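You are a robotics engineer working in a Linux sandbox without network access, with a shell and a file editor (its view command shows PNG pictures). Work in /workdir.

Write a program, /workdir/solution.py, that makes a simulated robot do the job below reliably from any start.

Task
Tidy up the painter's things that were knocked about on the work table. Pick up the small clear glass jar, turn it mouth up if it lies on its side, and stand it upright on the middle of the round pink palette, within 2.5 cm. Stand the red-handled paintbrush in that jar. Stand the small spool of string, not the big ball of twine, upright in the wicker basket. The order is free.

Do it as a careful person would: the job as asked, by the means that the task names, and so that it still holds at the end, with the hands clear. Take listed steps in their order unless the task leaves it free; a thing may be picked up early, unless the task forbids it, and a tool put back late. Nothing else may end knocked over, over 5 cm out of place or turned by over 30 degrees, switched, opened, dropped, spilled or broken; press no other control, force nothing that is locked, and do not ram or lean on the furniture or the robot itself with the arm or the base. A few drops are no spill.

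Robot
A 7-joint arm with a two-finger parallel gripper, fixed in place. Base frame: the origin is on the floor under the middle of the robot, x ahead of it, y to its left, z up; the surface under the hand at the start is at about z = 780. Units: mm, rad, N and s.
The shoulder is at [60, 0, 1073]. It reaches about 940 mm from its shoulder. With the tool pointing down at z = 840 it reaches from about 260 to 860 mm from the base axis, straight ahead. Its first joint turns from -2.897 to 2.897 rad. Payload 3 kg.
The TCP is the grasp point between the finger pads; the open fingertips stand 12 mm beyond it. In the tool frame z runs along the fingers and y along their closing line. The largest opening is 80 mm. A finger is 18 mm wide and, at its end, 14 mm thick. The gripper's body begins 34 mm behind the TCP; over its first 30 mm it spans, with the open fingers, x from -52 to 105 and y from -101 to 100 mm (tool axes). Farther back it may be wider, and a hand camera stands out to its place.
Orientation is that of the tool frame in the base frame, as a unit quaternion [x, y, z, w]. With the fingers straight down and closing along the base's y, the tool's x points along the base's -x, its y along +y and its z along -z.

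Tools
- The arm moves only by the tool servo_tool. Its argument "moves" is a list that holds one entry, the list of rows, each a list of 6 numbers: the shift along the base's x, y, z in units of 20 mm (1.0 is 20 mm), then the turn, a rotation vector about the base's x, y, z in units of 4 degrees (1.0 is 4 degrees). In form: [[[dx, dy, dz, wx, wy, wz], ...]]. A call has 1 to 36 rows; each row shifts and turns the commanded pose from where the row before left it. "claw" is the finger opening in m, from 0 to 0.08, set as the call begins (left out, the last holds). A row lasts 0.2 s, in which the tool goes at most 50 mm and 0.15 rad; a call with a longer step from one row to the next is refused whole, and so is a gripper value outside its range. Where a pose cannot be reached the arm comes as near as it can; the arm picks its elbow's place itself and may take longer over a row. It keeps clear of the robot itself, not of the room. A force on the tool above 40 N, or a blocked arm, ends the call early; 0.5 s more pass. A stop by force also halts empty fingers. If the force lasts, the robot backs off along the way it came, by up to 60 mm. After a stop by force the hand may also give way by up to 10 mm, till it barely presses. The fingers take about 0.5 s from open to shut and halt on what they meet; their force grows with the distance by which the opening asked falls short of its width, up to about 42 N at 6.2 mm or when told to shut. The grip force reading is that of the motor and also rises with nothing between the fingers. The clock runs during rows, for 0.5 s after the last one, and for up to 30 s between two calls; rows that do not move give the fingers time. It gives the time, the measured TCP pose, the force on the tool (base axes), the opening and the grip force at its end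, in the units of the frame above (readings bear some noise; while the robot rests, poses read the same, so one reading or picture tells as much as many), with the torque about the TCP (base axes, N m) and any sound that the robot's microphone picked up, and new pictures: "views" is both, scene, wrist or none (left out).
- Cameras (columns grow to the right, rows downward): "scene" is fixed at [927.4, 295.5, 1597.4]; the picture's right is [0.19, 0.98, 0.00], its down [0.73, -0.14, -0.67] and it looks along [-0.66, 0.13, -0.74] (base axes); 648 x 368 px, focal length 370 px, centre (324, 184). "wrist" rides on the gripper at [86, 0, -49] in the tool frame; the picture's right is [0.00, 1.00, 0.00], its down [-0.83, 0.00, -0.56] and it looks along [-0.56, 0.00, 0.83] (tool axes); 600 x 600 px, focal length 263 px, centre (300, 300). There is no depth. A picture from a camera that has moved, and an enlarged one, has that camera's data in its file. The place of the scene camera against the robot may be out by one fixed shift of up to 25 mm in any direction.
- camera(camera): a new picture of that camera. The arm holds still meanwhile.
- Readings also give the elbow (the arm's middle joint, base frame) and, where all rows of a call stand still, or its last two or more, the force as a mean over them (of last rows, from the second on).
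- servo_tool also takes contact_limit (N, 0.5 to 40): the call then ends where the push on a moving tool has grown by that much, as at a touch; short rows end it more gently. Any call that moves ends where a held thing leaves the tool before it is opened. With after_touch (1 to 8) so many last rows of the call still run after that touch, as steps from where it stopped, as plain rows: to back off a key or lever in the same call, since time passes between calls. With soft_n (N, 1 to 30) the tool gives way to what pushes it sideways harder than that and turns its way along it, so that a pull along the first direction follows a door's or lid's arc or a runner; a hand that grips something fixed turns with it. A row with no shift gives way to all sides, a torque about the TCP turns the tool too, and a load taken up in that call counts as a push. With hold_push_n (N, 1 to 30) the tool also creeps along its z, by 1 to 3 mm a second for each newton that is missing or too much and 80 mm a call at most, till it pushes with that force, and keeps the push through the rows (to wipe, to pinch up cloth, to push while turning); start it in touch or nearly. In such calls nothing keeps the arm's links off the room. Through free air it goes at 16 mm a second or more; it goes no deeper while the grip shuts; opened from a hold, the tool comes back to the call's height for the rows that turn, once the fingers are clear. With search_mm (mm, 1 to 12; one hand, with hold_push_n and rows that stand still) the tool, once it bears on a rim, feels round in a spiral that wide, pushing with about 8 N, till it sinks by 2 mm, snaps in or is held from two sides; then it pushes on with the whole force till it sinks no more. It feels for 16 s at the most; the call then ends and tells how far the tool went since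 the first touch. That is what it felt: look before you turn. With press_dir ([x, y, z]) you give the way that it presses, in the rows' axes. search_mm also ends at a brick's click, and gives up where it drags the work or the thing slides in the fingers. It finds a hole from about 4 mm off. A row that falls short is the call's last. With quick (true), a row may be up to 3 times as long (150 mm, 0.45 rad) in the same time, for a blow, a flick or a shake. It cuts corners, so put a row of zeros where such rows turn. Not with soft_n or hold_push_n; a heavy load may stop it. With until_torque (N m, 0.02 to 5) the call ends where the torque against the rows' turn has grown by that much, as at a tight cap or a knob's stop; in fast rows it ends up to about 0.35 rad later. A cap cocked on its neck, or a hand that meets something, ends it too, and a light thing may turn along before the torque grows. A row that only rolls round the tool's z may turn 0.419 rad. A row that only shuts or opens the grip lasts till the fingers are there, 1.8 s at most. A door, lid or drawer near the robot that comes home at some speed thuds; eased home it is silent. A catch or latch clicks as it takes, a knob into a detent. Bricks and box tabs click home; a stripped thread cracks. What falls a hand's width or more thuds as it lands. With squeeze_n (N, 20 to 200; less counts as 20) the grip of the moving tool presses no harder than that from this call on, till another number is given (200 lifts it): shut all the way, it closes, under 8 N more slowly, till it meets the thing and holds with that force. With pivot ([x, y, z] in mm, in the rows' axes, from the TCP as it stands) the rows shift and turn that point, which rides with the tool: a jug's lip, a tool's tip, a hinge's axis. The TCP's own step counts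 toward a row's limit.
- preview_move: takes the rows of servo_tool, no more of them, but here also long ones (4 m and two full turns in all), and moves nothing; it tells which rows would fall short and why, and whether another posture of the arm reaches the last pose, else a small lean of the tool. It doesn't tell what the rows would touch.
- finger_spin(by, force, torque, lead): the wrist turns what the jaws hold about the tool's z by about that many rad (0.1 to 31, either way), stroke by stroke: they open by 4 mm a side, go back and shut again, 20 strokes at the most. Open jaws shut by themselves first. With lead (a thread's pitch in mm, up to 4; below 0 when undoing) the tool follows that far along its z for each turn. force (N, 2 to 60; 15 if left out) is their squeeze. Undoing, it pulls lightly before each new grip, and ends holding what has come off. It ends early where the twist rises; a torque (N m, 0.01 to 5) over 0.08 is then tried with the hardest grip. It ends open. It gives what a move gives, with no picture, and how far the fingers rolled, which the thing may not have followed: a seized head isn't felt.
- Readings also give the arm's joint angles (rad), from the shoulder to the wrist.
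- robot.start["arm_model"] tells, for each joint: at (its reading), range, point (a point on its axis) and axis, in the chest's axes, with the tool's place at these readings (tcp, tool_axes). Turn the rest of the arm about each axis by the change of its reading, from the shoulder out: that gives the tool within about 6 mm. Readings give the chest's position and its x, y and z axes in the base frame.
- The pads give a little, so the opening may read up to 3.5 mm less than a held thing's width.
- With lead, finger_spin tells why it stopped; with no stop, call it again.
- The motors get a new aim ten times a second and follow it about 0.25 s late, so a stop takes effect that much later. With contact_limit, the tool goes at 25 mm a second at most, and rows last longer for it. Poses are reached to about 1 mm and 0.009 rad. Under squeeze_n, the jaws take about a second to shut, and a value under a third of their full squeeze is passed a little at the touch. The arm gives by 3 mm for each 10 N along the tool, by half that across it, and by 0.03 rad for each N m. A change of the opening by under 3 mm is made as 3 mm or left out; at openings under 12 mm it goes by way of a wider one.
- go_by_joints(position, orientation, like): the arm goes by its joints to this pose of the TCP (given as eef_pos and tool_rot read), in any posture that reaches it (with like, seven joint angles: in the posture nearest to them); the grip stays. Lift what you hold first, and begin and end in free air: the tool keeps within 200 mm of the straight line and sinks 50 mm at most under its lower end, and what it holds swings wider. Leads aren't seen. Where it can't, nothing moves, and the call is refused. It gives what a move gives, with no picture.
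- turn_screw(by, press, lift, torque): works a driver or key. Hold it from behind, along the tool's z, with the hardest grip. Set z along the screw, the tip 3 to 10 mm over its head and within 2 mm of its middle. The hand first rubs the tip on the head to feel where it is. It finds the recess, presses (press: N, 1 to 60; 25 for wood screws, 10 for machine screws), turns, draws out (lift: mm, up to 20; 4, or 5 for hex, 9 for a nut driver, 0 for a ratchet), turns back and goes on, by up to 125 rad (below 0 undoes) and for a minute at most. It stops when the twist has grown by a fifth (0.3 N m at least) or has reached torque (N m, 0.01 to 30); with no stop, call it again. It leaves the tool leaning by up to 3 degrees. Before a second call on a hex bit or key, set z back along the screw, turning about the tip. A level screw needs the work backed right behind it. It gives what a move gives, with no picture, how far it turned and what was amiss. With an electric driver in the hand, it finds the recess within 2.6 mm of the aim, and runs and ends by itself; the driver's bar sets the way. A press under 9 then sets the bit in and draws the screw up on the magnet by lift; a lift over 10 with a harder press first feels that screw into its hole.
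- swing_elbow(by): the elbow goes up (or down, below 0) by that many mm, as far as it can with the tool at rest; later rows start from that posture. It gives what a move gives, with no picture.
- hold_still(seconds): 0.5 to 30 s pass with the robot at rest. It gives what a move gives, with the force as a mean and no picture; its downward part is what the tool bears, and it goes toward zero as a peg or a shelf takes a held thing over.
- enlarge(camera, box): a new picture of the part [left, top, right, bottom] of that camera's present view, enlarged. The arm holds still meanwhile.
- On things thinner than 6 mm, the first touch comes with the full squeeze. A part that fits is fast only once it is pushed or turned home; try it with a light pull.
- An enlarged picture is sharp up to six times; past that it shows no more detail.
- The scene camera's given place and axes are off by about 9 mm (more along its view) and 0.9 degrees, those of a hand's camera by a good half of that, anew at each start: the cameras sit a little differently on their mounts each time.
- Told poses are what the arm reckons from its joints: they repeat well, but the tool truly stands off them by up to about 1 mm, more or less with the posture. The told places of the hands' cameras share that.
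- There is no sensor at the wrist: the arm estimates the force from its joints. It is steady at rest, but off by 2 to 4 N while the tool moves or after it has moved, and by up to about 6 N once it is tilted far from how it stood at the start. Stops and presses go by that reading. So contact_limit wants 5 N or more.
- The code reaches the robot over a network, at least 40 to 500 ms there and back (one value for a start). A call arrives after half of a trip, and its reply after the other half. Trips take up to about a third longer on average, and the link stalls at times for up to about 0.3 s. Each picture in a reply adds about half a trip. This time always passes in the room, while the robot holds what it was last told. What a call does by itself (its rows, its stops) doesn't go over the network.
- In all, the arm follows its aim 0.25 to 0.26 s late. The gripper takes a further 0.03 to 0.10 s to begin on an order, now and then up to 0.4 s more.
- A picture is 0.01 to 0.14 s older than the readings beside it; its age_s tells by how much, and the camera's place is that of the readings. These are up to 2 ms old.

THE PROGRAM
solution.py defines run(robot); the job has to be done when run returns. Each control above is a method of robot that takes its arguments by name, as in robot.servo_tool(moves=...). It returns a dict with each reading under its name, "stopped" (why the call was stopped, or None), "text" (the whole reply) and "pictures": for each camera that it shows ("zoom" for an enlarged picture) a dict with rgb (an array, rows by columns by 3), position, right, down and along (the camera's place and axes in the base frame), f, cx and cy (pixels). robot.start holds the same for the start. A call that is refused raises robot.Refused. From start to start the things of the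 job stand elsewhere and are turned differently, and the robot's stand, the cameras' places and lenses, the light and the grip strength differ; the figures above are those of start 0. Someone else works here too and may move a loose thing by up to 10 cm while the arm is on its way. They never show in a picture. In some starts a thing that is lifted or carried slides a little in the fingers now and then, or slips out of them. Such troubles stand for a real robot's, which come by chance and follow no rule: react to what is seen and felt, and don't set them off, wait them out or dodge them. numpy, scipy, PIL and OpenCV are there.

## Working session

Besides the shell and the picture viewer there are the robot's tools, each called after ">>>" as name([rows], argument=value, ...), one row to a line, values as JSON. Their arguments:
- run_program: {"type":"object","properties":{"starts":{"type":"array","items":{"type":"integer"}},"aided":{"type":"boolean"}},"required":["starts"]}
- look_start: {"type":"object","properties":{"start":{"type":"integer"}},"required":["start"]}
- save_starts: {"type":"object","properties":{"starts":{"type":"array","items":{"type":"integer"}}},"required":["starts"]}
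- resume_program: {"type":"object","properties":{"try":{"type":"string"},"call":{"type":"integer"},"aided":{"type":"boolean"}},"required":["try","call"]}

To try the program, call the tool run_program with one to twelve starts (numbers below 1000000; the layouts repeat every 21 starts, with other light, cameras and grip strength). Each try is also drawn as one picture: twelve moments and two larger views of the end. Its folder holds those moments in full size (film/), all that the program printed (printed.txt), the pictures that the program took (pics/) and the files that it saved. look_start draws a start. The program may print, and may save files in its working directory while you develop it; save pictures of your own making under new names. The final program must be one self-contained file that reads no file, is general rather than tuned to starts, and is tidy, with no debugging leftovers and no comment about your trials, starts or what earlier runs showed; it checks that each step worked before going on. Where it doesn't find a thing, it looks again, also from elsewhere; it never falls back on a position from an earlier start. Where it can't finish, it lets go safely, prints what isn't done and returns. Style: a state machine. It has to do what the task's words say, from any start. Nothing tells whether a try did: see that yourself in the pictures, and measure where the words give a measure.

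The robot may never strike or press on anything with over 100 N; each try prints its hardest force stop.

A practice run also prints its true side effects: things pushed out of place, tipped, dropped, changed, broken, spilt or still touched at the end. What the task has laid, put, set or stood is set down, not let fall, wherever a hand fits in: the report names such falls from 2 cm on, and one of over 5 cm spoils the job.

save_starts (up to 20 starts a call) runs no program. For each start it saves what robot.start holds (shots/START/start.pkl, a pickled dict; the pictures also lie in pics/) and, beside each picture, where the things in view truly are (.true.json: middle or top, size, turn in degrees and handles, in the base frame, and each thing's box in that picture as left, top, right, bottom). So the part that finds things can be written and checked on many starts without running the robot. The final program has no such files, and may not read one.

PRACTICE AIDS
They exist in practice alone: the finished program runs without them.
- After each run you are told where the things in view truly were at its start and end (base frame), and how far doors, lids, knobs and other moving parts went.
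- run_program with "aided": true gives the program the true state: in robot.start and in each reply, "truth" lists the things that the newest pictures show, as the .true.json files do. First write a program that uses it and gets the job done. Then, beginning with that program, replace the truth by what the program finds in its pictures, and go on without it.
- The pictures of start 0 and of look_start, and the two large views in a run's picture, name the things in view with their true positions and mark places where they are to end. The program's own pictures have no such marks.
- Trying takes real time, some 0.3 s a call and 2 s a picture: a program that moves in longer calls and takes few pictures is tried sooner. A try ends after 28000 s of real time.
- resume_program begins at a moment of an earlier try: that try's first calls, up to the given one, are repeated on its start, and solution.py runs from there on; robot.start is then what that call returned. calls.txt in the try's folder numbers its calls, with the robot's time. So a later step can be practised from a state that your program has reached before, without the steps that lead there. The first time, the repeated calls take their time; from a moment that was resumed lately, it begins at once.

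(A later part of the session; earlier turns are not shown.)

```bash
cd /workdir && cat src/c_plan.py
```

```text
# ---------------------------------------------------------------------------------- planning

class Room:
    """What stands on the table: the job's things, and whatever else no picture sees past."""

    STEP, REACH, HEIGHT, LOW = 8.0, 760.0, 260.0, 110.0

    def __init__(self, views, centre, things, earlier=None):
        """Low things may have been moved since the earlier map; tall ones stay where they are."""
        self.things = things
        grid = floor_grid(centre, self.REACH, self.STEP)
        top = table_top(views, grid)
        tops = patterned_tops(views, floor_grid(centre, self.REACH, 4.0))
        floors = [self.free_down_to(view, tops) for view in views]

        def hidden(points):
            return np.all([view.sample(floor, view.project(points), 0) < TABLE + self.HEIGHT
                           - points[..., 2] for view, floor in zip(views, floors)], axis=0)

        feet = ndimage.binary_opening(top & hidden(grid + self.STEP * UP), np.ones((2, 2)))
        from_feet = ndimage.distance_transform_edt(~feet) * self.STEP
        heights = np.arange(self.STEP, self.HEIGHT, self.STEP)
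        solid = np.zeros(top.shape + heights.shape, bool)
        for k, height in enumerate(heights):
            cells = from_feet <= 0.4 * min(height, 150)
            solid[cells, k] = hidden(grid[cells] + height * UP)
        self.solid = ndimage.binary_propagation(solid & (heights == self.STEP), mask=solid)
        if earlier:
            self.solid &= earlier.solid | (heights < self.LOW)
        self.origin = grid[0, 0] + self.STEP * UP
        self.clutter = (ndimage.distance_transform_edt(~self.solid) - 0.5) * self.STEP
        self.inland = ndimage.distance_transform_edt(top)[..., None] * self.STEP

    def free_down_to(self, view, tops):
        """For each pixel, how far down from the top of the map its ray is known to be free."""
        depth = np.zeros(view.clear.shape, np.float32)
        pixels = view.project(tops)
        shown = view.sees(pixels)
        columns, rows = pixels[shown].astype(int).T
        np.maximum.at(depth, (rows, columns), TABLE + self.HEIGHT - 6 - tops[shown, 2])
        depth = cv2.morphologyEx(depth, cv2.MORPH_CLOSE, disc(6))
        covers = [view.cover_of(shape, rod, 5) for shape, rod in self.things.items()]
        depth[np.any(covers + [view.maps["flat"] > 0], axis=0)] = self.HEIGHT
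        return depth * view.clear

    def with_thing(self, shape, rod):
        room = copy.copy(self)
        room.things = {**self.things, shape: rod}
        return room

    def lookup(self, field, points):
        cells = np.moveaxis((points - self.origin) / self.STEP, -1, 0)
        return ndimage.map_coordinates(field, cells, order=1, mode="nearest")

    def gap(self, points, ignore=(), table=True):
        """The least distance from each set of points to anything in the room."""
        height = points[..., 2] - TABLE
        gaps = [self.lookup(self.clutter, points) + np.maximum(height - self.HEIGHT, 0)]
        gaps += [distance_to(shape, rod, points) for shape, rod in self.things.items()
                 if shape not in ignore]
        return np.min(gaps + [height] * table, axis=(0, -1))


class Arm:
    """A model of the arm that follows tool paths, to rank them before any is tried."""

    LENGTH, STRAIGHT_ELBOW, BULK_RADIUS = 400.0, 0.5, 62.0
    MAST = np.array([-160.0, 175.0, 0.0])

    def __init__(self, start):
        model = start["arm_model"]
        self.at, self.axes = np.array(model["at"]), np.array(model["axis"])
        self.points = np.array(model["point"]) + start["chest position"]
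        self.low, self.high = np.array(model["range"]).T
        self.low[3] = max(self.low[3], self.STRAIGHT_ELBOW)
        self.tcp = np.array(model["tcp"]) + start["chest position"]
        self.tool = Rotation.from_matrix(np.array(model["tool_axes"]).T).as_matrix()
        self.shoulder = self.points[1]

    def chain(self, joints):
        turn, shift = np.tile(np.eye(3), (len(joints), 1, 1)), np.zeros((len(joints), 3))
        axes, points = [], []
        for axis, point, angle in zip(self.axes, self.points, (joints - self.at).T):
            axes.append(turn @ axis)
            points.append(turn @ point + shift)
            turn = turn @ Rotation.from_rotvec(np.outer(angle, unit(axis))).as_matrix()
            shift = points[-1] - turn @ point
        return np.stack(axes, 1), np.stack(points, 1), turn @ self.tcp + shift, turn @ self.tool

    def follow(self, joints, paths):
        """Joint angles, the arm's bulk and the tool's miss (mm) at each pose of each path."""
        joints = np.tile(joints, (len(paths), 1))
        record = []
        for poses in np.swapaxes(paths, 0, 1):
            wanted = tool_axes(poses)
            for attempt in range(4):
                axes, points, tcp, tool = self.chain(joints)
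                error = np.c_[(poses[:, :3] - tcp) / self.LENGTH,
                              np.cross(tool, wanted, axis=1).sum(2) / 2]
                if attempt == 3:
                    break
                jacobian = np.concatenate(
                    [np.cross(axes, tcp[:, None] - points) / self.LENGTH, axes], 2)
                transposed = np.swapaxes(jacobian, 1, 2)
                pull = 0.15 * (ramp(joints - self.low, 0.5, 0) - ramp(self.high - joints, 0.5, 0))
                rest = error[..., None] - transposed @ pull[..., None]
                step = jacobian @ np.linalg.solve(transposed @ jacobian + 2e-4 * np.eye(6), rest)
                joints = np.clip(joints + np.clip(pull + step[..., 0], -0.3, 0.3),
                                 self.low, self.high)
            record.append((joints, self.bulk(axes, points),
                           self.LENGTH * np.linalg.norm(error, axis=1)))
        return [np.stack(column, 1) for column in zip(*record)]

    @staticmethod
    def bulk(axes, points):
        """The middles of balls that hold the elbow, the forearm and the housings of the wrist."""
        elbow, wrist, flange = points[:, 3], points[:, 4], points[:, 6]
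        return np.stack([elbow, (2 * wrist + elbow) / 3 + 50 * axes[:, 5], wrist,
                         wrist + 70 * axes[:, 5], flange, flange - 135 * axes[:, 6]], 1)

    def strain(self, joints, paths, room, judged_from=0):
        """A cost for nearness to the joints' ends and to the room; infinite if out of reach."""
        angles, bulk, miss = (part[:, judged_from:] for part in self.follow(joints, paths))
        slack = np.minimum(angles - self.low, self.high - angles).min(1)
        gap = room.gap(bulk).min(1) - self.BULK_RADIUS
        cost = (np.sum(6 * ramp(slack, 0.45, 0) ** 2, 1) + 4 * ramp(gap, 40, 0) ** 2
                + 6 * ramp(level_distance(bulk[:, :, 0], self.MAST).min(1), 160, 90) ** 2)
        return np.where((miss.max(1) < 4) & (slack.min(1) > 0.03) & (gap > 0), cost, np.inf)

    def arc(self, start, goal, count, bend=0.0):
        """Poses from start to goal round the shoulder, bent toward it. Takes arrays too."""
        def polar(pose):
            rel = pose[..., :3] - self.shoulder
            return np.concatenate([np.stack([level_distance(rel, 0), bearing(rel)], -1),
                                   pose[..., 2:]], -1)[..., None, :]

        share = np.linspace(0, 1, count)[:, None]
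        path = polar(start) * (1 - share) + polar(goal) * share
        path[..., :1] -= bend * np.sin(np.pi * share)
        path[..., :2] = self.shoulder[:2] + path[..., :1] * np.stack(
            [np.cos(path[..., 1]), np.sin(path[..., 1])], -1)
        return path

    def rest_pose(self, pose):
        """An easy pose high over the table, on the same side of the robot as the given one."""
        azimuth = bearing(pose[:3] - self.shoulder)
        return np.array([*(self.shoulder + 450 * level(azimuth))[:2], TABLE + 360,
                         azimuth + np.pi, -0.1])

    def rest_joints(self, pose):
        return [bearing(pose[:3] - self.shoulder), self.at[1], 0, self.at[3], 0, self.at[5], 0]

    def headings(self, point, only=None):
        """The headings that the last joint may allow at a point; else those equal to only."""
        inward = bearing(point - self.shoulder) + np.pi
        turns = (np.arange(-self.high[6], -self.low[6], 0.26) if only is None
                 else wrap(only - inward) + 2 * np.pi * np.arange(-1, 2))
        return inward + turns[(turns > -self.high[6] - 0.6) & (turns < -self.low[6] + 0.6)]


Load = namedtuple("Load", "shape hold")
Plan = namedtuple("Plan", "cost grasp load setting home")

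OPENING = {JAR: FULL_OPENING, SPOOL: 72.0, BRUSH: 40.0, PALETTE: 50.0}
STAND_OFF, WICKER_GIVE = 85.0, 4.0
RETREAT = {JAR: STAND_OFF, SPOOL: STAND_OFF, BRUSH: 110.0}


def tightness(gap, least=3.0):
    return np.where(gap > least, 5 * ramp(gap, 25, 0) ** 2, np.inf)


class Planner:
    """Chooses how to grasp a thing, how to set it down, and the way between."""

    def __init__(self, arm, room):
        self.arm, self.room = arm, room

    def route(self, start, goal, load=None, margin=30.0):
        """The lowest way from start to goal that clears the room by the margin.

        A load is carried round what is in its way, if it stays lower so, and over the table.
        """
        points = [HAND, *finger_parts(FULL_OPENING)] + ([surface_points(*load)] if load else [])
        rises, ways = np.arange(0, 330, 15.0), []
        long_carry = load and level_distance(start[:2], goal[:2]) > 250
        for bend in (0, 90, 180, 270) if long_carry else (0,):
            path = self.arm.arc(start, goal, 17, bend)
            gaps = self.room.gap(to_world(path, np.vstack(points))[:, None]
                                 + rises[:, None, None] * UP, ignore=[load.shape] if load else [])
            heights = path[:, 2] + np.max((gaps < margin) * (rises + 15), axis=1)
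            for a, b in itertools.combinations(range(len(path)), 2):
                heights[a:b + 1] = np.maximum(heights[a:b + 1],
                                              np.linspace(heights[a], heights[b], b - a + 1))
            path[:, 2] = heights
            risks = (ramp(self.room.lookup(self.room.inland, path[:, :3]), 100, 0)
                     + ramp(level_distance(path[:, :3], self.arm.shoulder), 420, 320))
            ways.append((heights.mean() + 200 * risks.mean() + bend / 10, path))
        return np.vstack([start, min(ways, key=lambda way: way[0])[1], goal])

    def lifted_clear(self, pose, load=None, margin=30.0):
        return self.route(pose, pose, load, margin)[1]

    def way_out(self, pose, retreat):
        """The way of the empty hand: back along the fingers, then up to rest."""
        return self.route(backed(pose, retreat), self.arm.rest_pose(pose))

    def grasps(self, shape, rod, home):
        """Sets of poses that hold a thing alike, each with a cost for how poor that hold is."""
        if abs(rod.axis[2]) > 0.8 and shape is not BRUSH:
            end = station(rod, shape.length) if rod.axis[2] > 0 else rod.foot
            leans, depths = {SPOOL: ((0, -10, -17, -23, -30), (5, 9, 15, 20, 25)),
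                             JAR: ((0, -15, 15, -45, 40), (24,))}[shape]
            for lean, depth in itertools.product(np.radians(leans), depths):
                poses = self.poses_on(shape, end, UP, np.pi / 2 - abs(lean), depth, lean,
                                      self.arm.headings(end))
                yield poses, (3 if shape is JAR else 1) * abs(lean) + 6 * ramp(depth, 25, 0)
            return
        slants, depths, asides = {
            SPOOL: ((30, 45, 55), (28,), (0,)), JAR: ((0, 30, 37, 45, 52), (42,), (0,)),
            BRUSH: ((0, 8, 15, 22, 30), (74, 90, 102) if home else (74, 115, 155), (0,))}[shape]
        bite = 4.0 if shape is JAR else 0.0
        if shape is SPOOL and is_in_basket(shape, self.room.things):
            slants, depths, bite = (-16, -8, 0, 8, 16, 25, 35), (28, 18, 10), 6.0
            asides = (0, -6, 6, -11, 11)
        ends = [(station(rod, shape.length), rod.axis)] + [(rod.foot, -rod.axis)] * (shape is SPOOL)
        for (end, out), side, slant, depth, aside in itertools.product(
                ends, (1, -1), np.radians(slants), depths, asides):
            lean = side * (slant - np.arcsin(out[2]))
            poses = self.poses_on(shape, end, out, slant, depth, lean,
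                                  self.arm.headings(end, only=bearing(side * out)), bite)
            blinded = shape is BRUSH and side > 0
            yield (shifted(poses, aside * level(bearing(out) + np.pi / 2)),
                   abs(depth - depths[0]) / 16 + abs(aside) / 12 + 6 * blinded)

    @staticmethod
    def poses_on(shape, end, out, slant, depth, lean, headings, bite=0.0):
        """Poses that take a thing at most this far from an end, without the palm meeting it.

        The bite is how far short of the thing's axis the fingers stop.
        """
        if shape is not BRUSH and slant > 0:
            depth = min(depth, (31 + bite - shape.radius * np.cos(slant)) / np.sin(slant))
        point = end - depth * out
        lowest = TABLE + 1.5 + 12 * np.cos(lean) + 9 * abs(np.sin(lean))
        poses = np.array([(*point, heading, lean) for heading in headings])
        return backed(poses, max(bite, (lowest - point[2]) / np.cos(lean)))

    def settings(self, load, home):
        """Poses that set a held thing down, at its home or on the table, with their costs."""
        shape, hold = load
        lean, anchor = np.arctan2(-hold.axis[0], -hold.axis[2]), hold.foot
        laid = not home and (shape is BRUSH or abs(lean) > 1.8
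                             or is_in_basket(shape, self.room.things))
        if home:
            base = self.room.things[HOME_OF[shape]]
            inward = -level(bearing(base.foot - self.arm.shoulder))
            spots = [(station(base, HOME_OF[shape].floor) + short * inward, short / 30)
                     for short in ((0, 14, 26, 36, 46) if shape is SPOOL else (0,))]
        else:
            spots = self.free_spots(shape)
        if laid:
            lean, anchor = wrap(lean - np.sign(lean) * np.pi / 2), middle(shape, hold)
            spots = [(spot + shape.flank[0][1] * UP, cost) for spot, cost in spots]
        rows = [(*spot, heading, np.clip(lean, -1.6, 1.6), cost) for spot, cost in spots
                if abs(lean) < 1.8 for heading in self.arm.headings(spot)]
        poses, cost = np.hsplit(np.array(rows).reshape(-1, 6), [5])
        poses[:, :3] -= tool_axes(poses) @ anchor
        under = (HOME_OF[shape], PALETTE) if home else ()
        cost = cost[:, 0] + self.crowding(shape, poses) + tightness(self.room.gap(
            to_world(poses, surface_points(*load)), [shape, *under], table=False), 0)
        if laid:
            beyond = to_world(poses, station(hold, shape.length + np.array([40.0, 100.0])))
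            outward = unit(poses[:, :2] - self.arm.shoulder[:2])
            cost += 4 * np.abs(np.sum((tool_axes(poses) @ hold.axis)[:, :2] * outward, 1))
            cost += 5 * ramp(self.room.gap(beyond + 40 * UP, [shape], table=False), 100, 0)
        return poses, cost

    def free_spots(self, shape, count=6):
        """Open places on the table near a thing, with costs."""
        now = middle(shape, self.room.things[shape])
        spots = floor_grid(now, 480, 40).reshape(-1, 3)
        space = np.minimum(self.room.gap(spots[:, None] + 15 * UP, [shape], table=False),
                           self.room.lookup(self.room.inland, spots))
        cost = (level_distance(spots, now) / 200 + 6 * ramp(space, 140, 50)
                + np.abs(level_distance(spots, self.arm.shoulder) - 500) / 50)
        return [(spots[k], cost[k]) for k in np.argsort(cost + 100 * (space < 60))[:count]
                if space[k] >= 60]

    def crowding(self, shape, poses, in_basket=False):
        """A cost for how near the open hand comes to the room at and just before poses."""
        near = np.stack([backed(poses, distance) for distance in (0, 25, 55)], 1)
        hand, fingers = (to_world(near, np.vstack(part))
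                         for part in (HAND, finger_parts(OPENING[shape])))
        ignore = [shape, BASKET] if in_basket else [shape]
        gaps = [self.room.gap(hand, ignore), self.room.gap(fingers, ignore, table=False)]
        if in_basket:
            gaps += [leeway_in_basket(self.room.things[BASKET], points).min(-1) + WICKER_GIVE
                     for points in (hand, fingers)]
        return tightness(np.min(gaps, axis=(0, 2)), 1.0)

    def with_strain(self, poses, cost, pose, joints, rise=0.0, retreat=0.0):
        """Add what it costs the arm to be over, at and behind the poses; drop what it can't do."""
        poses, cost = poses[np.isfinite(cost)], cost[np.isfinite(cost)]
        if len(poses):
            over = shifted(poses, rise * UP)
            paths = np.hstack([self.arm.arc(pose, over, 16), self.arm.arc(over, poses, 3),
                               self.arm.arc(poses, backed(poses, retreat), 3)])
            cost = cost + self.arm.strain(joints, paths, self.room, 15)
        return poses[np.isfinite(cost)], cost[np.isfinite(cost)]

    def easy_settings(self, load, home, pose, joints):
        return self.with_strain(*self.settings(load, home), pose, joints,
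                                self.hover_height(load.shape, home), RETREAT[load.shape])

    def plans(self, shape, home, pose, joints):
        """Ways to move a thing, about the best first, each with the whole path of the hand."""
        rod, plans = self.room.things[shape], []
        for grasps, flaw in self.grasps(shape, rod, home):
            load = Load(shape, rod_in_tool(grasps[0], rod))
            if shape is SPOOL and load.hold.axis[2] > 0:
                load = Load(shape, Rod(station(load.hold, shape.length), -load.hold.axis))
            cost = flaw + self.crowding(shape, grasps, is_in_basket(shape, self.room.things))
            if shape is BRUSH:
                cost += tightness(distance_to(shape, rod, to_world(grasps, HAND)).min(1) + 6)
            grasps, grasp_cost = self.with_strain(grasps, cost, pose, joints, 30, STAND_OFF)
            if not len(grasps):
                continue
            settings, set_cost = self.easy_settings(load, home, pose, joints)
            cost = (grasp_cost[:, None] + set_cost + 0.1 * np.abs(grasps[:, None, 3] - pose[3])
                    + 0.5 * np.abs(grasps[:, None, 3] - settings[:, 3]))
            for g, s in zip(*np.unravel_index(np.argsort(cost, axis=None)[:8], cost.shape)):
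                plans.append(Plan(cost[g, s], grasps[g], load, settings[s], home))
        plans.sort(key=lambda plan: plan.cost)
        for first in range(0, min(len(plans), 96), 24):
            batch = plans[first:first + 24]
            yield from self.ranked(batch, [
                np.vstack([self.route(pose, backed(plan.grasp, STAND_OFF)), plan.grasp,
                           self.delivery(plan.grasp, plan)]) for plan in batch], joints)

    def replans(self, plan, pose, joints):
        """Ways to set down what is held, best first, each with the rest of the path."""
        settings, cost = self.easy_settings(plan.load, plan.home, pose, joints)
        cost += 1.5 * np.abs(settings[:, 3] - plan.setting[3])
        plans = [plan._replace(cost=cost[k], setting=settings[k]) for k in np.argsort(cost)[:12]]
        return self.ranked(plans, [self.delivery(pose, other) for other in plans], joints)

    def pushes(self, goal, pose, joints):
        """Ways to slide the palette to a goal between the open fingertips, best first."""
        now = self.room.things[PALETTE].foot
        way = unit(goal - now)
        behind = 9 + np.sqrt(PALETTE.radius ** 2 - (OPENING[PALETTE] / 2) ** 2)
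        plans, paths = [], []
        for heading in np.concatenate([self.arm.headings(now, bearing(s * way)) for s in (1, -1)]):
            stroke = np.array([(*(point - behind * way + 14.5 * UP), heading, 0)
                               for point in (now - 14 * way, now, (now + goal) / 2, goal)])
            cost = self.crowding(PALETTE, stroke).max()
            plans.append(Plan(cost, stroke[0], None, stroke[-1], True))
            paths.append(np.vstack([self.route(pose, backed(stroke[0], STAND_OFF)), stroke,
                                    self.way_out(stroke[-1], STAND_OFF)]))
        return self.ranked(plans, paths, joints)

    def delivery(self, start, plan):
        shape, hold = plan.load
        after = Planner(self.arm, self.room.with_thing(shape, rod_in_world(plan.setting, hold)))
        return np.vstack([self.route(start, self.hover(plan), plan.load, 20), plan.setting,
                          after.way_out(plan.setting, RETREAT[shape])])

    @staticmethod
    def hover_height(shape, home):
        return (30 if shape is BRUSH else 20) + (HOME_OF[shape].length if home else 0)

    def hover(self, plan):
        """The pose from which the thing goes straight down to its place."""
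        return shifted(plan.setting, self.hover_height(plan.load.shape, plan.home) * UP)

    def ranked(self, plans, paths, joints):
        if not plans:
            return []
        dense = np.array([resampled(path, 110) for path in paths])
        cost = [plan.cost for plan in plans] + self.arm.strain(joints, dense, self.room)
        return [(plans[k], paths[k]) for k in np.argsort(cost) if np.isfinite(cost[k])]


def path_marks(path):
    """The distance along a path at each of its poses; a radian counts as 300 mm."""
    steps = np.diff(path, axis=0)
    return np.append(0, np.cumsum(np.maximum(np.linalg.norm(steps[:, :3], axis=1),
                                             300 * np.linalg.norm(steps[:, 3:], axis=1)) + 1e-6))


def resampled(path, count, eased=False):
    """So many poses along a path, without its first; eased, they crowd toward its ends."""
    marks, share = path_marks(path), np.arange(1, count + 1) / count
    if eased:
        share = share - 0.3 * np.sin(2 * np.pi * share) / (2 * np.pi)
    return np.stack([np.interp(share * marks[-1], marks, column) for column in path.T], 1)


def thinned(path, count):
    """At most so many poses of a path, its corners among them."""
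    while len(path) > count:
        bend = np.linalg.norm(np.diff(path, 2, axis=0) * (1, 1, 1, 300, 300), axis=1)
        path = np.delete(path, 1 + np.argmin(bend), axis=0)
    return path
```

```bash
cd /workdir && cat src/b_eyes.py
```

```text
# ------------------------------------------------------------------------------------ vision

def table_colour(rgb):
    """The median colour of the yellow table top, or None where too little of it shows."""
    r, g, b = rgb[:380:2, ::2].reshape(-1, 3).T.astype(float) + 8
    yellow = (b < 0.66 * g) & (g > 0.6 * r) & (g < 1.08 * r) & (g > 100)
    if yellow.mean() < 0.1:
        return None
    unclipped = yellow & (r < 260)
    redness = np.median((r / g)[unclipped if unclipped.sum() > 300 else yellow])
    return np.median(g[yellow]) * np.array([redness, 1.0, np.median((b / g)[yellow])])


def log_colours(rgb, table):
    return np.log((cv2.GaussianBlur(rgb.astype(np.float32), (0, 0), 0.8) + 8) / np.float32(table))


def colour_maps(rgb, table):
    """How much each pixel looks like each material (0 to 255), judged against the table."""
    logs = log_colours(rgb, table)
    light, blue = logs[..., 1], logs[..., 2] - logs[..., 1]
    warm = logs[..., 0] - light + 0.3 * blue
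    soft_blue, soft_warm = (cv2.GaussianBlur(m, (0, 0), 1.2) for m in (blue, warm))
    pink = ramp(blue, 0.6, 0.95) * ramp(warm, 0.3, 0.6)
    red = ramp(warm, 0.25, 0.65) * ramp(blue, 1.0, 0.8)
    off_grey = warm - 0.3 * blue + 0.21, blue - 0.69
    chroma, white = np.hypot(*off_grey), light + np.minimum(np.minimum(*off_grey), 0)
    tan = (ramp(blue, 0.1, 0.25) * ramp(blue, 0.7, 0.55) * ramp(soft_warm, 0.02, 0.07)
           * ramp(warm, 0.42, 0.3) * ramp(light, -1.2, -0.85) * ramp(light, 0.2, 0.1))
    dark = cv2.morphologyEx(ramp(light, -0.5, -0.9), cv2.MORPH_CLOSE, disc(4))
    wood = (soft_blue < 0.15) & (light > -0.55) & (np.abs(soft_warm) < 0.17)
    sheen = (soft_blue < 0.45) & (light > 0.2 * soft_blue) & (np.abs(soft_warm) < 0.06)
    flat = wood | sheen | (pink > 0.5) | ((blue > 1.15) & (warm < 0.1))
    flat = cv2.morphologyEx(flat.astype(np.uint8), cv2.MORPH_OPEN, disc(2))
    maps = {"pink": pink, "red": red, "tan": tan, "dark": dark, "grey": ramp(chroma, 0.4, 0.15),
            "glass": ramp(chroma, 0.66, 0.2) * ramp(white, -0.75, -0.4), "wood": wood,
            "flat": cv2.morphologyEx(flat, cv2.MORPH_CLOSE, disc(2))}
    return {name: np.rint(255.0 * share).astype(np.uint8) for name, share in maps.items()}


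def disc(radius):
    return cv2.getStructuringElement(cv2.MORPH_ELLIPSE, (2 * radius + 1, 2 * radius + 1))


def outline(shape, rod, eye):
    """Points on the outline of a thing as seen from the eye, with their outward directions."""
    height = (eye - rod.foot) @ rod.axis
    across = eye - rod.foot - height * rod.axis + 1e-6
    toward = unit(across)
    frame = np.array([toward, np.cross(rod.axis, toward)])
    (s0, r0), (s1, r1) = shape.flank
    grazing = (r0 + (r1 - r0) * (height - s0) / (s1 - s0)) / np.linalg.norm(across)
    spacing = max(3.0, shape.radius / 10)
    points, tangents, outward = [], [], []
    for (s, radius, rounding), end in zip(shape.rims, (-1, 1)):
        angles = np.linspace(0, 2 * np.pi, int(2 * np.pi * radius / spacing), endpoint=False)
        in_ferrule = shape.name == BRUSH.name and end > 0
        angles = angles[(np.cos(angles) > grazing) != (end * (height - s) > 0 and not in_ferrule)]
        radial = np.c_[np.cos(angles), np.sin(angles)] @ frame
        points.append(station(rod, s) + radius * radial)
        tangents.append(np.c_[-np.sin(angles), np.cos(angles)] @ frame)
        outward.append(np.c_[radial * (not in_ferrule) + end * rod.axis,
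                             np.full(len(angles), rounding)])
    if abs(grazing) < 1:
        share = np.linspace(0, 1, max(2, int((s1 - s0) / spacing)))
        for side in (-1, 1):
            radial = np.array([grazing, side * np.sqrt(1 - grazing ** 2)]) @ frame
            a, b = station(rod, s0) + r0 * radial, station(rod, s1) + r1 * radial
            points.append(a + np.outer(share, b - a))
            tangents.append(np.tile(b - a, (len(share), 1)))
            outward.append(np.tile(np.append(radial, 0), (len(share), 1)))
    points, outward = np.vstack(points), np.vstack(outward)
    normals = unit(np.cross(np.vstack(tangents), points - eye))
    normals *= np.where(np.sum(normals * outward[:, :3], 1) < 0, -1, 1)[:, None]
    return points + outward[:, 3:] * normals, normals


class View:
    """A picture of the hand camera."""

    def __init__(self, reply, mount, table):
        picture = reply["pictures"]["wrist"]
        self.rgb, self.f = picture["rgb"], picture["f"]
        self.centre = np.array([picture["cx"], picture["cy"]])
        self.told_place = np.array(picture["position"])
        self.told_axes = np.array([picture[k] for k in ("right", "down", "along")]).T
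        self.tcp, self.opening = np.array(reply["eef_pos"]), reply["width"]
        self.tool = Rotation.from_quat(reply["tool_rot"]).as_matrix()
        own = table_colour(self.rgb)
        self.table = table if own is None else own
        self.maps = colour_maps(self.rgb, self.table)
        self.remount(mount)

    def remount(self, mount):
        self.eye = self.told_place + self.told_axes @ mount[:3]
        self.axes = self.told_axes @ Rotation.from_rotvec(mount[3:]).as_matrix()

    def project(self, points):
        local = (points - self.eye) @ self.axes
        return self.centre + self.f * local[..., :2] / np.maximum(local[..., 2:], 1.0)

    def on_plane(self, pixels, z=TABLE):
        rays = np.c_[(pixels - self.centre) / self.f, np.ones(len(pixels))] @ self.axes.T
        return self.eye + rays * ((z - self.eye[2]) / np.minimum(rays[:, 2:], -1e-3))

    def from_above(self, image, grid, height):
        """An image laid out on the cells of a floor grid that is raised by a height."""
        origin = grid[0, 0]
        span = np.c_[grid[0, 1] - origin, grid[1, 0] - origin, origin + height * UP - self.eye]
        lens = np.c_[self.f * np.eye(3, 2), np.append(self.centre - 0.5, 1)]
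        return cv2.warpPerspective(image, lens @ self.axes.T @ span, grid.shape[1::-1],
                                   flags=cv2.INTER_LINEAR | cv2.WARP_INVERSE_MAP)

    def cover(self, points, margin=0):
        """The mask of the pixels that a convex body covers."""
        mask = np.zeros(self.rgb.shape[:2], np.uint8)
        points = points[(points - self.eye) @ self.axes[:, 2] > 5]
        if len(points):
            corners = np.clip(self.project(points), -9000, 9000).astype(np.int32)
            cv2.fillConvexPoly(mask, cv2.convexHull(corners), 1)
        return (cv2.dilate(mask, disc(margin)) if margin else mask) > 0

    def cover_of(self, shape, rod, margin=0):
        mask = self.cover(outline(shape, rod, self.eye)[0], margin)
        if shape is BRUSH:
            head = shape._replace(radius=HEAD_RADIUS)
            mask |= self.cover(ring_points(head, rod, [FERRULE[0], shape.length], 12), margin)
        return mask

    @property
    def palm_row(self):
        return int(self.project(self.tcp + self.tool @ (20.0, 0.0, -34.0))[1]) - 16

    @cached_property
    def clear(self):
        """1 where the hand does not hide the room."""
        hidden = np.any([self.cover(self.tcp + part @ self.tool.T, 7)
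                         for part in finger_parts(self.opening)], axis=0)
        hidden[self.palm_row:] = True
        return (~hidden).astype(np.uint8)

    def hide(self, shape, rod):
        self.clear[self.cover_of(shape, rod, 5)] = 0

    @staticmethod
    def sample(image, pixels, order=1):
        where = np.moveaxis(pixels[..., ::-1] - 0.5, -1, 0)
        return ndimage.map_coordinates(image, where, np.float32, order, mode="constant")

    def colour(self, name, pixels):
        return self.sample(self.maps[name], pixels) / 255

    def sees(self, pixels):
        return self.sample(self.clear, pixels) > 0.99

    def contrast(self, shape, inner, outer):
        """How surely a thing ends between these pixels, and which of them can be seen."""
        return (self.colour(shape.colour, inner) - self.colour(shape.colour, outer),
                self.sees(inner) & self.sees(outer))

    @cached_property
    def grain(self):
        """Places and descriptors of the marks on the table top."""
        near_wood = cv2.morphologyEx(self.maps["wood"], cv2.MORPH_CLOSE, disc(5))
        marks, descriptors = cv2.SIFT_create(1200, contrastThreshold=0.012).detectAndCompute(
            cv2.cvtColor(self.rgb, cv2.COLOR_RGB2GRAY), near_wood)
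        return np.array([m.pt for m in marks]).reshape(-1, 2) + 0.25, descriptors


class HeldView:
    """A view of the held thing. It lies in the hand's shade, so any edge counts for it."""

    def __init__(self, view):
        self.view, self.eye, self.project = view, view.eye, view.project
        self.channels = cv2.split(log_colours(view.rgb, view.table))
        pads = [view.cover(view.tcp + tip @ view.tool.T) for tip in finger_parts(view.opening)[:2]]
        self.clear = (~np.any(pads, axis=0)).astype(np.float32)
        self.clear[view.palm_row:] = 0

    def contrast(self, shape, inner, outer):
        sample, colour = self.view.sample, self.view.colour
        edge = np.linalg.norm([sample(c, inner) - sample(c, outer) for c in self.channels], axis=0)
        own = np.maximum(colour(shape.colour, inner) - colour(shape.colour, outer), 0)
        return (0.65 * np.tanh(edge / 0.3) + 0.35 * own,
                sample(self.clear, inner) * sample(self.clear, outer) > 0.99)


class Mount:
    """The error of the hand camera's mount, found from marks that several pictures share."""

    ENOUGH_VIEWS = 11

    def __init__(self):
        self.error = np.zeros(6)
        self.views, self.pairs = [], []

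    def learn(self, view):
        if len(self.views) >= self.ENOUGH_VIEWS or len(view.grain[0]) < 12:
            return
        self.pairs += [pair for other in self.views[-5:] if (pair := self.match(view, other))]
        self.views.append(view)
        if self.pairs:
            self.error = least_squares(self.misfit, self.error, loss="soft_l1", f_scale=0.7,
                                       x_scale=[1, 1, 1, 0.002, 0.002, 0.002]).x
            for known in self.views:
                known.remount(self.error)

    @staticmethod
    def match(one, other):
        (a, a_looks), (b, b_looks) = one.grain, other.grain
        near = np.linalg.norm(one.on_plane(a)[:, None] - other.on_plane(b), axis=2) < 45
        found = cv2.BFMatcher().knnMatch(a_looks, b_looks, 2, mask=near.astype(np.uint8))
        good = [m[0] for m in found if len(m) == 2 and m[0].distance < 0.75 * m[1].distance]
        if len(good) < 12:
            return None
        a, b = a[[m.queryIdx for m in good]], b[[m.trainIdx for m in good]]
        plane, agree = cv2.findHomography(a, b, cv2.RANSAC, 1.5)
        if plane is None or agree.sum() < 12:
            return None
        return one, other, a[agree.ravel() > 0], b[agree.ravel() > 0]

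    def misfit(self, error):
        for view in self.views:
            view.remount(error)
        return np.concatenate([error / (10, 10, 10, 0.02, 0.02, 0.02)]
                              + [(one.on_plane(a) - other.on_plane(b))[:, :2].ravel()
                                 for one, other, a, b in self.pairs])


# A posture turns a few numbers into a rod: where they start, and how far each may stray.
Posture = namedtuple("Posture", "build start spread")
Fit = namedtuple("Fit", "rod score seen")


def standing(shape, point, z=TABLE, inverted=False):
    def build(p):
        foot = np.array([p[0], p[1], z])
        return Rod(foot + shape.length * UP, -UP) if inverted else Rod(foot, UP)
    return Posture(build, point[:2], (50, 50))


def lying(shape, point, azimuth, slope=0.0, z=TABLE, play=0.1):
    def build(p):
        axis = np.cos(p[3]) * level(p[2]) + np.sin(p[3]) * UP
        height = z + (shape.flank[0][1] * np.cos(p[3]) + shape.length / 2 * abs(np.sin(p[3])))
        return Rod(np.array([p[0], p[1], height]) - axis * shape.length / 2, axis)
    return Posture(build, (point[0], point[1], azimuth, slope), (50, 50, 1.0, play))


def leaning(foot, axis):
    """A rod with its foot at a known height, free to lean any way."""
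    return Posture(lambda p: Rod(np.array([p[0], p[1], foot[2]]), unit(np.array([p[2], p[3], 1]))),
                   (*foot[:2], *axis[:2] / axis[2]), (10, 10, 0.5, 0.5))


def gripped(view, hold, play, slide=0.0, turn=0.0):
    """A held rod that may have slid along itself, or turned about the closing line."""
    reach = hold.foot @ hold.axis
    pivot = hold.foot - reach * hold.axis

    def build(p):
        axis = Rotation.from_rotvec((0, p[2], 0)).apply(hold.axis)
        foot = pivot + (reach + p[0]) * axis + p[1] * np.cross((0, 1, 0), axis) + (0, p[3], 0)
        return Rod(view.tcp + view.tool @ foot, view.tool @ axis)
    return Posture(build, (slide * play, 0, turn, 0), (play, 3, 0.3, 1))


def edge_offsets(view, shape, rod, reach):
    """For the points of a thing's outline: how far off, in pixels, its colour really ends."""
    points, normals = outline(shape, rod, view.eye)
    pixels = view.project(points)
    out = view.project(points + normals) - pixels
    scale = np.maximum(np.linalg.norm(out, axis=1), 1e-6)
    steps = np.arange(-10, 11) * np.maximum(reach * scale / 8, 0.5)[:, None]
    probes = pixels[:, None] + unit(out)[:, None] * steps[..., None]
    drop, shown = view.contrast(shape, probes[:, :-3], probes[:, 3:])
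    drop = np.maximum(drop[:, :-1] + drop[:, 1:], 0) / 2 * shown[:, :-1] * shown[:, 1:]
    ticks = np.arange(-8, 9)
    peak = np.argmax(drop * np.exp(-(ticks / 9.0) ** 2), axis=1)
    near = drop ** 2 * (np.abs(ticks - ticks[peak][:, None]) <= 2)
    offset = np.sum(near * steps[:, 2:-2], 1) / (near.sum(1) + 1e-9)
    return points, normals * scale[:, None], offset, drop[np.arange(len(peak)), peak], scale


def outline_score(shape, rod, views):
    """The contrast along a thing's outline (1 at best), and how much of the outline shows."""
    contrasts, total = [], 0
    for view in views:
        points, normals = outline(shape, rod, view.eye)
        pixels = view.project(points)
        out = view.project(points + normals) - pixels
        step = unit(out) * np.maximum(0.08 * shape.radius * np.linalg.norm(out, axis=1), 2)[:, None]
        contrast, shown = view.contrast(shape, pixels - step, pixels + step)
        contrasts.append(contrast[shown])
        total += len(points) / len(views)
    contrasts = np.concatenate(contrasts)
    enough = min(0.35 * len(views), 1.2) * total
    return contrasts.sum() / max(len(contrasts), enough), len(contrasts) / total


def fit(shape, posture, views, reaches=(16, 12, 8, 5, 3, 3)):
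    """Move a thing's outline onto the edges of its colour in all the views."""
    start, spread = np.array(posture.start, float), np.array(posture.spread, float)
    values = start.copy()
    for reach in reaches:
        rod = posture.build(values)
        nudged = [posture.build(values + nudge) for nudge in 1e-3 * np.diag(spread)]
        shifts = np.array([n.foot - rod.foot for n in nudged]) * 1e3
        turns = np.cross(rod.axis, [n.axis for n in nudged]) * 1e3
        rows, wanted = [np.eye(len(values))], [(start - values) / spread]
        for view in views:
            points, normals, offset, drop, scale = edge_offsets(view, shape, rod, reach)
            weight = 0.5 * drop / np.hypot(1, offset / np.maximum(0.4 * reach * scale, 0.7))
            motion = normals @ shifts.T + np.cross(points - rod.foot, normals) @ turns.T
            rows.append(weight[:, None] * motion)
            wanted.append(weight * offset)
        values += spread * np.linalg.lstsq(np.vstack(rows), np.concatenate(wanted), rcond=None)[0]
    rod = posture.build(values)
    return Fit(rod, *outline_score(shape, rod, views))


def mean_colour(views, colour, points):
    """A colour's strength at points in space, over the views that see them."""
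    total, count = 0.0, 0.0
    for view in views:
        pixels = view.project(points)
        shown = view.sees(pixels)
        total, count = total + shown * view.colour(colour, pixels), count + shown
    return total / np.maximum(count, 1)


def floor_grid(centre, reach, step):
    xs, ys = (np.arange(c - reach, c + reach, step) for c in centre[:2])
    return np.stack(np.meshgrid(xs, ys, [TABLE], indexing="ij"), -1)[:, :, 0]


def table_top(views, grid):
    """The cells of a floor grid that lie on the table."""
    wood = ndimage.binary_opening(mean_colour(views, "wood", grid) > 0.5, iterations=3)
    top = np.zeros(wood.shape, np.uint8)
    if wood.any():
        cv2.fillConvexPoly(top, cv2.convexHull(cv2.findNonZero(wood.astype(np.uint8))), 1)
    return top > 0


def patterned_tops(views, grid):
    """Points where all the views show the same pattern: they lie on top of something."""
    def mean(image):
        return cv2.blur(image, (7, 7))

    greys = [cv2.GaussianBlur(view.rgb.mean(2, dtype=np.float32), (0, 0),
                              2.0 * view.f / (view.eye[2] - TABLE)) for view in views]
    best, tops = np.zeros(grid.shape[:2]), np.full(grid.shape[:2], np.nan)
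    for height in np.arange(0, 140, 3.0):
        total = energy = count = 0
        for view, grey in zip(views, greys):
            shown = np.float32(mean(np.float32(view.from_above(view.clear, grid, height))) > 0.99)
            pattern = view.from_above(grey, grid, height)
            pattern -= mean(pattern)
            pattern *= shown / np.sqrt(mean(pattern ** 2) + 9)
            total, energy, count = total + pattern, energy + pattern ** 2, count + shown
        agreement = mean((total ** 2 - energy) / np.maximum(count * (count - 1), 1))
        agreement = np.where(agreement > np.where(count > 2, 0.55, 0.75), agreement, 0)
        tops[agreement > 0.9 * best] = height
        best = np.maximum(best, agreement)
    return (grid + tops[..., None] * UP)[best > 0]


def blobs(shape, views, grid, allowed, lies, count=8):
    """The most likely places and directions for a thing, from its colour seen from above."""
    step = grid[1, 0, 0] - grid[0, 0, 0]
    half = shape.rims[1][0] / 2
    colour = mean_colour(views, shape.colour, grid + UP * (shape.radius if lies else half))
    border = max(8.0, 0.3 * shape.radius)
    span = int((np.hypot(half, shape.radius) + border) / step) + 1
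    x, y = np.mgrid[-span:span + 1, -span:span + 1] * step
    azimuths = np.arange(0, np.pi, min(np.pi / 8, shape.radius / half)) if lies else [0.0]
    responses = []
    for a in azimuths:
        along, across = x * np.cos(a) + y * np.sin(a), y * np.cos(a) - x * np.sin(a)
        out = (np.maximum(np.abs(along) - half, np.abs(across) - shape.radius) if lies
               else np.hypot(x, y) - 0.9 * shape.radius)
        inside, around = out <= 0, (out > step / 2) & (out <= border + step / 2)
        responses.append(cv2.filter2D(colour, -1, inside / inside.sum() - around / around.sum()))
    best = np.max(responses, axis=0) * allowed
    peaks = np.argwhere((best > 0.2) & (best == ndimage.maximum_filter(best, int(40 / step))))
    return [(grid[i, j], azimuths[np.argmax([r[i, j] for r in responses])])
            for i, j in sorted(peaks, key=lambda p: -best[p[0], p[1]])[:count]]


def appraise(shape, posture, views):
    """Fit a thing, and temper the score of its outline by what else it has to show."""
    mouth_up = shape is JAR and is_upright(posture.build(posture.start))
    rod, score, seen = fit(LIP if mouth_up else shape, posture, views)
    if shape is JAR and -0.06 < rod.axis[2] < 0.13:
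        flat = lying(JAR, middle(JAR, rod), bearing(rod.axis), JAR_SLOPE, play=0.001)
        rod, score, seen = fit(JAR, flat, views, (5, 3, 3))

    def along(colour, span):
        return mean_colour(views, colour, station(rod, np.linspace(*span, 6))).mean()

    if shape is BRUSH and rod.axis[2] > 0.7:
        score = outline_score(STEM, rod, views)[0]
    elif shape is BRUSH:
        score *= 0.55 + 0.45 * ramp(along("grey", FERRULE) - along("grey", BRISTLES), 0, 0.6)
    if shape is JAR:
        if mouth_up:
            score = 0.7 * score + 0.3 * outline_score(JAR, rod, views)[0]
            score *= FAINTER_ON_PINK if rod.foot[2] > TABLE else 1.0
        elif abs(rod.axis[2]) < 0.7:
            score *= 0.9 + 0.2 * lip_bulge(rod, views)
        score *= 1 - 0.6 * along("tan", (20, 65))
    return Fit(rod, score, seen)


def lip_bulge(rod, views):
    """How much wider a lying jar is at its mouth than at its foot, from -1 to 1."""
    bulges = []
    for view in views:
        stations = station(rod, np.array([[79.0, 81.0], [4.0, 6.0]]))[:, :, None, None]
        aside = unit(np.cross(rod.axis, view.eye - rod.foot))
        pixels = view.project(stations + np.multiply.outer([[-31.0, -33.0], [31.0, 33.0]], aside))
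        if view.sees(pixels).all():
            mouth, foot = view.colour("glass", pixels)
            bulges.append(mouth.mean() - foot.mean())
    return np.clip(2 * np.mean(bulges), -1, 1) if bulges else 0.0


def rest_height(point, things, bases=(BASKET, PALETTE)):
    """The height of what a thing stands on at this point."""
    for shape in bases:
        if shape in things and level_distance(point, things[shape].foot) < 0.65 * shape.radius:
            return things[shape].foot[2] + shape.floor
    return TABLE


def bed_height(point, things):
    """The height of what the lower end of a lying thing rests on."""
    return rest_height(point, things, (BASKET,))


def is_in_basket(shape, things):
    return bed_height(middle(shape, things[shape]), things) > TABLE


def postures_in_jar(jar):
    yield leaning(station(jar, JAR.floor), UP)
    for azimuth in np.arange(0, 2 * np.pi, np.pi / 6):
        yield leaning(station(jar, JAR.floor) - 20 * level(azimuth), unit(level(azimuth) + 2 * UP))


def search(shape, views, grid, allowed, things):
    """The best fit of a thing within the allowed cells, given the things that may carry it."""
    postures = []
    if shape is not BRUSH:
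        for point, _ in blobs(shape, views, grid, allowed, False):
            z = rest_height(point, things) if shape in LOOSE else TABLE
            postures.append(standing(shape, point, z))
            if shape is JAR:
                postures.append(standing(shape, point, z, inverted=True))
    if shape in LOOSE:
        for point, azimuth in blobs(shape, views, grid, allowed, True):
            for a in (azimuth, azimuth + np.pi):
                to_middle = (shape.length - shape.rims[1][0]) / 2 * level(a)
                postures.append(lying(shape, point + to_middle, a, z=bed_height(point, things)))
    if shape is BRUSH and JAR in things and is_upright(things[JAR]):
        postures += postures_in_jar(things[JAR])
    fits = [appraise(shape, posture, views) for posture in postures]
    return max(fits, key=lambda found: found.score, default=Fit(None, 0.0, 0.0))


def refit(shape, rod, views, things):
    """Fit a thing again, starting from where it was last seen."""
    centre = middle(shape, rod)
    if abs(rod.axis[2]) > 0.95 and shape is not BRUSH:
        z = rest_height(centre, things) if shape in LOOSE else TABLE
        posture = standing(shape, centre, z, inverted=rod.axis[2] < 0)
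    elif rod.axis[2] > 0.7:
        posture = leaning(*rod)
    else:
        posture = lying(shape, centre, bearing(rod.axis), np.arcsin(rod.axis[2]),
                        bed_height(centre, things), 0.1 if len(views) > 1 else 0.001)
    return appraise(shape, posture, views)


def fit_in_hand(shape, hold, view, play=15.0):
    """How a thing lies in the tool's axes, given how it is thought to; None if it isn't there.

    The play is how far it may have slid along itself. Faint glass has to fit clearly better
    somewhere else before it counts as moved.
    """
    close_up, sure = [HeldView(view)], {BRUSH: 0.85, JAR: 0.68, SPOOL: 0.86}[shape]
    rod, score, _ = fit(shape, gripped(view, hold, play), close_up, (5, 3, 3, 2, 2))
    if score < sure:
        for slide, turn in itertools.product((0, -0.8, 0.8), (0, -0.2, 0.2, -0.45, 0.45)):
            other = fit(shape, gripped(view, hold, play, slide, turn), close_up, (8, 5, 3, 2, 2))
            if other.score > score + 0.04:
                rod, score, _ = other
    if score < 0.7 * sure:
        return None
    unmoved = Rod(view.tcp + view.tool @ hold.foot, view.tool @ hold.axis)
    if shape is JAR and score < outline_score(shape, unmoved, close_up)[0] + 0.09:
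        return hold
    return Rod((rod.foot - view.tcp) @ view.tool, rod.axis @ view.tool)
```

```bash
cd /workdir && cat src/z_dev.py; ls runs | tail -30
```

```text
# ======================= development harness (not part of the final program) =======================
import pickle as _pk, time as _tm, traceback as _tb, os as _os
np.set_printoptions(precision=2, suppress=True, linewidth=220)
_NAME = {'jar': 'brush jar', 'spool': 'string spool', 'brush': 'wash brush', 'palette': 'round palette', 'basket': 'wicker basket'}
_LOG, _TRUTH, _LINES = [], {}, []
_MODEL = {'at': [1.23255, -0.32079, 0.23684, 2.21168, 0.07871, 1.2411, 1.43571], 'range': [[-2.86234, 2.86234], [-1.72788, 1.72788], [-2.86234, 2.86234], [0.10472, 3.03687], [-2.86234, 2.86234], [-0.57596, 3.12414], [-3.64774, 2.07694]], 'point': [[60.0, 0.0, 0.0], [60.0, 0.0, 0.0], [26.9, -94.0, 299.9], [33.9, -15.8, 325.2], [81.3, 371.4, 279.5], [81.3, 371.4, 279.5], [93.4, 458.8, 172.7]], 'axis': [[0.0, 0.0, 1.0], [-0.9433, 0.3319, 0.0], [-0.1047, -0.2975, 0.949], [-0.9909, 0.1126, -0.074], [0.1305, 0.9378, -0.3216], [-0.9904, 0.138, 0.0005], [-0.0002, 0.0023, -1.0]], 'slides': [False, False, False, False, False, False, False], 'tcp': [93.4, 459.0, 72.7], 'tool_axes': [[-1.0, 0.0034, 0.0002], [0.0034, 1.0, 0.0023], [-0.0002, 0.0023, -1.0]]}
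def _say(*a):
    _LINES.append(' '.join(str(x) for x in a))
    if _os.environ.get('DEVOUT'): print(_LINES[-1])
class _Rec:
    def __init__(s, robot):
        s._r, s.start, s.Refused = robot, robot.start, robot.Refused
        if 'arm_model' not in s.start or 'wrist' not in s.start['pictures'] or 'scene' not in s.start['pictures']:
            p = {**robot.camera(camera='scene')['pictures'], **robot.camera(camera='wrist')['pictures']}
            s.start = {'arm_model': _MODEL, **s.start, 'pictures': p}
        _LOG.append(('start', {}, s.start)); s._note(s.start)
    def _note(s, r):
        for t in r.get('truth') or []:
            if t['name'] in _NAME.values() or t['name'] == 'wash brush jar':
                if t['name'] == 'wicker basket' and 'centre' in t: continue
                _TRUTH[t['name']] = t
    def __getattr__(s, n):
        def call(**k):
            try: r = getattr(s._r, n)(**k)
            except s.Refused as e:
                _LOG.append((n, k, str(e))); _say('   REFUSED', n, e); raise
            _LOG.append((n, k, r)); s._note(r)
            if n == 'servo_tool' and (r['stopped'] or 'contact_limit' in k or not np.any(k['moves'][0])):
                _say(f"   #{len(_LOG)-1} t={r['clock']} z={r['eef_pos'][2]} w={r['width']} ff={r['finger_force']} F={r['contact_force']} q={np.array(r['joint angles'])}", (r['stopped'] or '')[:110])
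            if n in ('go_by_joints', 'swing_elbow'): _say('   JOINTS', n, np.array(r['joint angles']), r['eef_pos'], r['stopped'])
            if 'out of reach' in r['text']: _say('   SHORT', [l for l in r['text'].split('\n') if 'out of reach' in l][0][48:])
            if 'sound' in r['text']: _say('   SOUND', [l for l in r['text'].split('\n') if 'sound' in l])
            if n == 'preview_move' and 'would fall short: row' in r['text']: _say('   preview', r['text'][17:110])
            return r
        return call
def _err(shape, rod):
    t = _TRUTH.get(_NAME[shape.name])
    if not t or rod is None: return ''
    return f"err {(middle(shape, rod) - t['centre']) if 'centre' in t else (rod.foot - t['top'])[:2]} tilt{t.get('tilt')}".replace('  ', ' ')
def _wrap(cls, name, after=None, before=None):
    f = getattr(cls, name)
    def g(self, *a, **k):
        if before: before(self, *a)
        t = _tm.process_time()
        try: r = f(self, *a, **k)
        except Interrupted as e:
            _say('   !!', name, e); raise
        except Exception:
            _say('   !!EXC', _tb.format_exc()); raise
        if after: after(self, r, _tm.process_time() - t, *a)
        return r
    setattr(cls, name, g)
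for _s in State:
    if _s is not State.END:
        _wrap(Job, _s.name.lower(), before=lambda j, n=_s.name: _say(f"{n} #{len(_LOG)-1} t={j.hand.reply['clock']}", j.shape.name if j.shape else ''))
_search, _refit = search, refit
def search(shape, views, *a):
    r = _search(shape, views, *a)
    _say(f'   search {shape.name} {r.score:.2f} seen {r.seen:.1f}', *((middle(shape, r.rod).round(0), r.rod.axis, _err(shape, r.rod)) if r.rod else ())); return r
def refit(shape, rod, views, *a):
    r = _refit(shape, rod, views, *a)
    _say(f'   refit {shape.name} {r.score:.2f} seen {r.seen:.1f}', middle(shape, r.rod).round(0), r.rod.axis, _err(shape, r.rod)); return r
def _plan(j, p, dt, *a):
    if p and p.load is None: _say(f'   push cost {p.cost:.1f}', p.grasp, p.setting)
    elif p: _say(f'   plan cost {p.cost:.1f} {p.load.shape.name} home={p.home} g={p.grasp[:3].round(0)}{np.degrees(p.grasp[3:]).round(0)} s={p.setting[:3].round(0)}{np.degrees(p.setting[3:]).round(0)} hold={p.load.hold.foot.round(1)}')
    else: _say('   no plan')
_wrap(Job, 'first_possible', _plan)
_fih = fit_in_hand
def fit_in_hand(shape, hold, v, *a):
    h = _fih(shape, hold, v, *a); w = lambda h: Rod(v.tcp + v.tool @ h.foot, v.tool @ h.axis)
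    if h is None: _say('   hold NONE', _err(shape, w(hold)))
    else: _say('   hold', f'sc {outline_score(shape, w(h), [HeldView(v)])[0]:.2f} d={displacement(shape, h, hold):.0f}', h.foot.round(0), f'{np.degrees(np.arctan2(-h.axis[0], -h.axis[2])):.1f}', f'w={v.opening}', 'at', v.tcp.round(0), _err(shape, w(h)), f'mine{np.degrees(np.arccos(w(h).axis[2])):.0f}')
    return h
_wrap(Hand, 'glide', before=lambda h, path, *a: _say(f'   carry top {np.atleast_2d(path)[:, 2].max() - 780:.0f}') if a == (24,) else None)
_run = run
def run(robot):
    try: _run(_Rec(robot))
    except Exception:
        _say(_tb.format_exc()); print(_tb.format_exc()[-600:])
    finally:
        if not _os.environ.get('DEVOUT'):
            open('dev.txt', 'w').write('\n'.join(_LINES) + '\n'); _pk.dump(_LOG, open('log.pkl', 'wb'))
014_start17
014_start19
014_start7
015_start40
015_start41
015_start42
015_start43
015_start44
015_start45
015_start46
015_start49
016_start40
017_start47
017_start48
017_start50
017_start52
017_start53
017_start54
017_start55
017_start56
017_start57
017_start58
017_start59
017_start60
018_start48
018_start53
018_start57
018_start60
018_start61
018_start62
```

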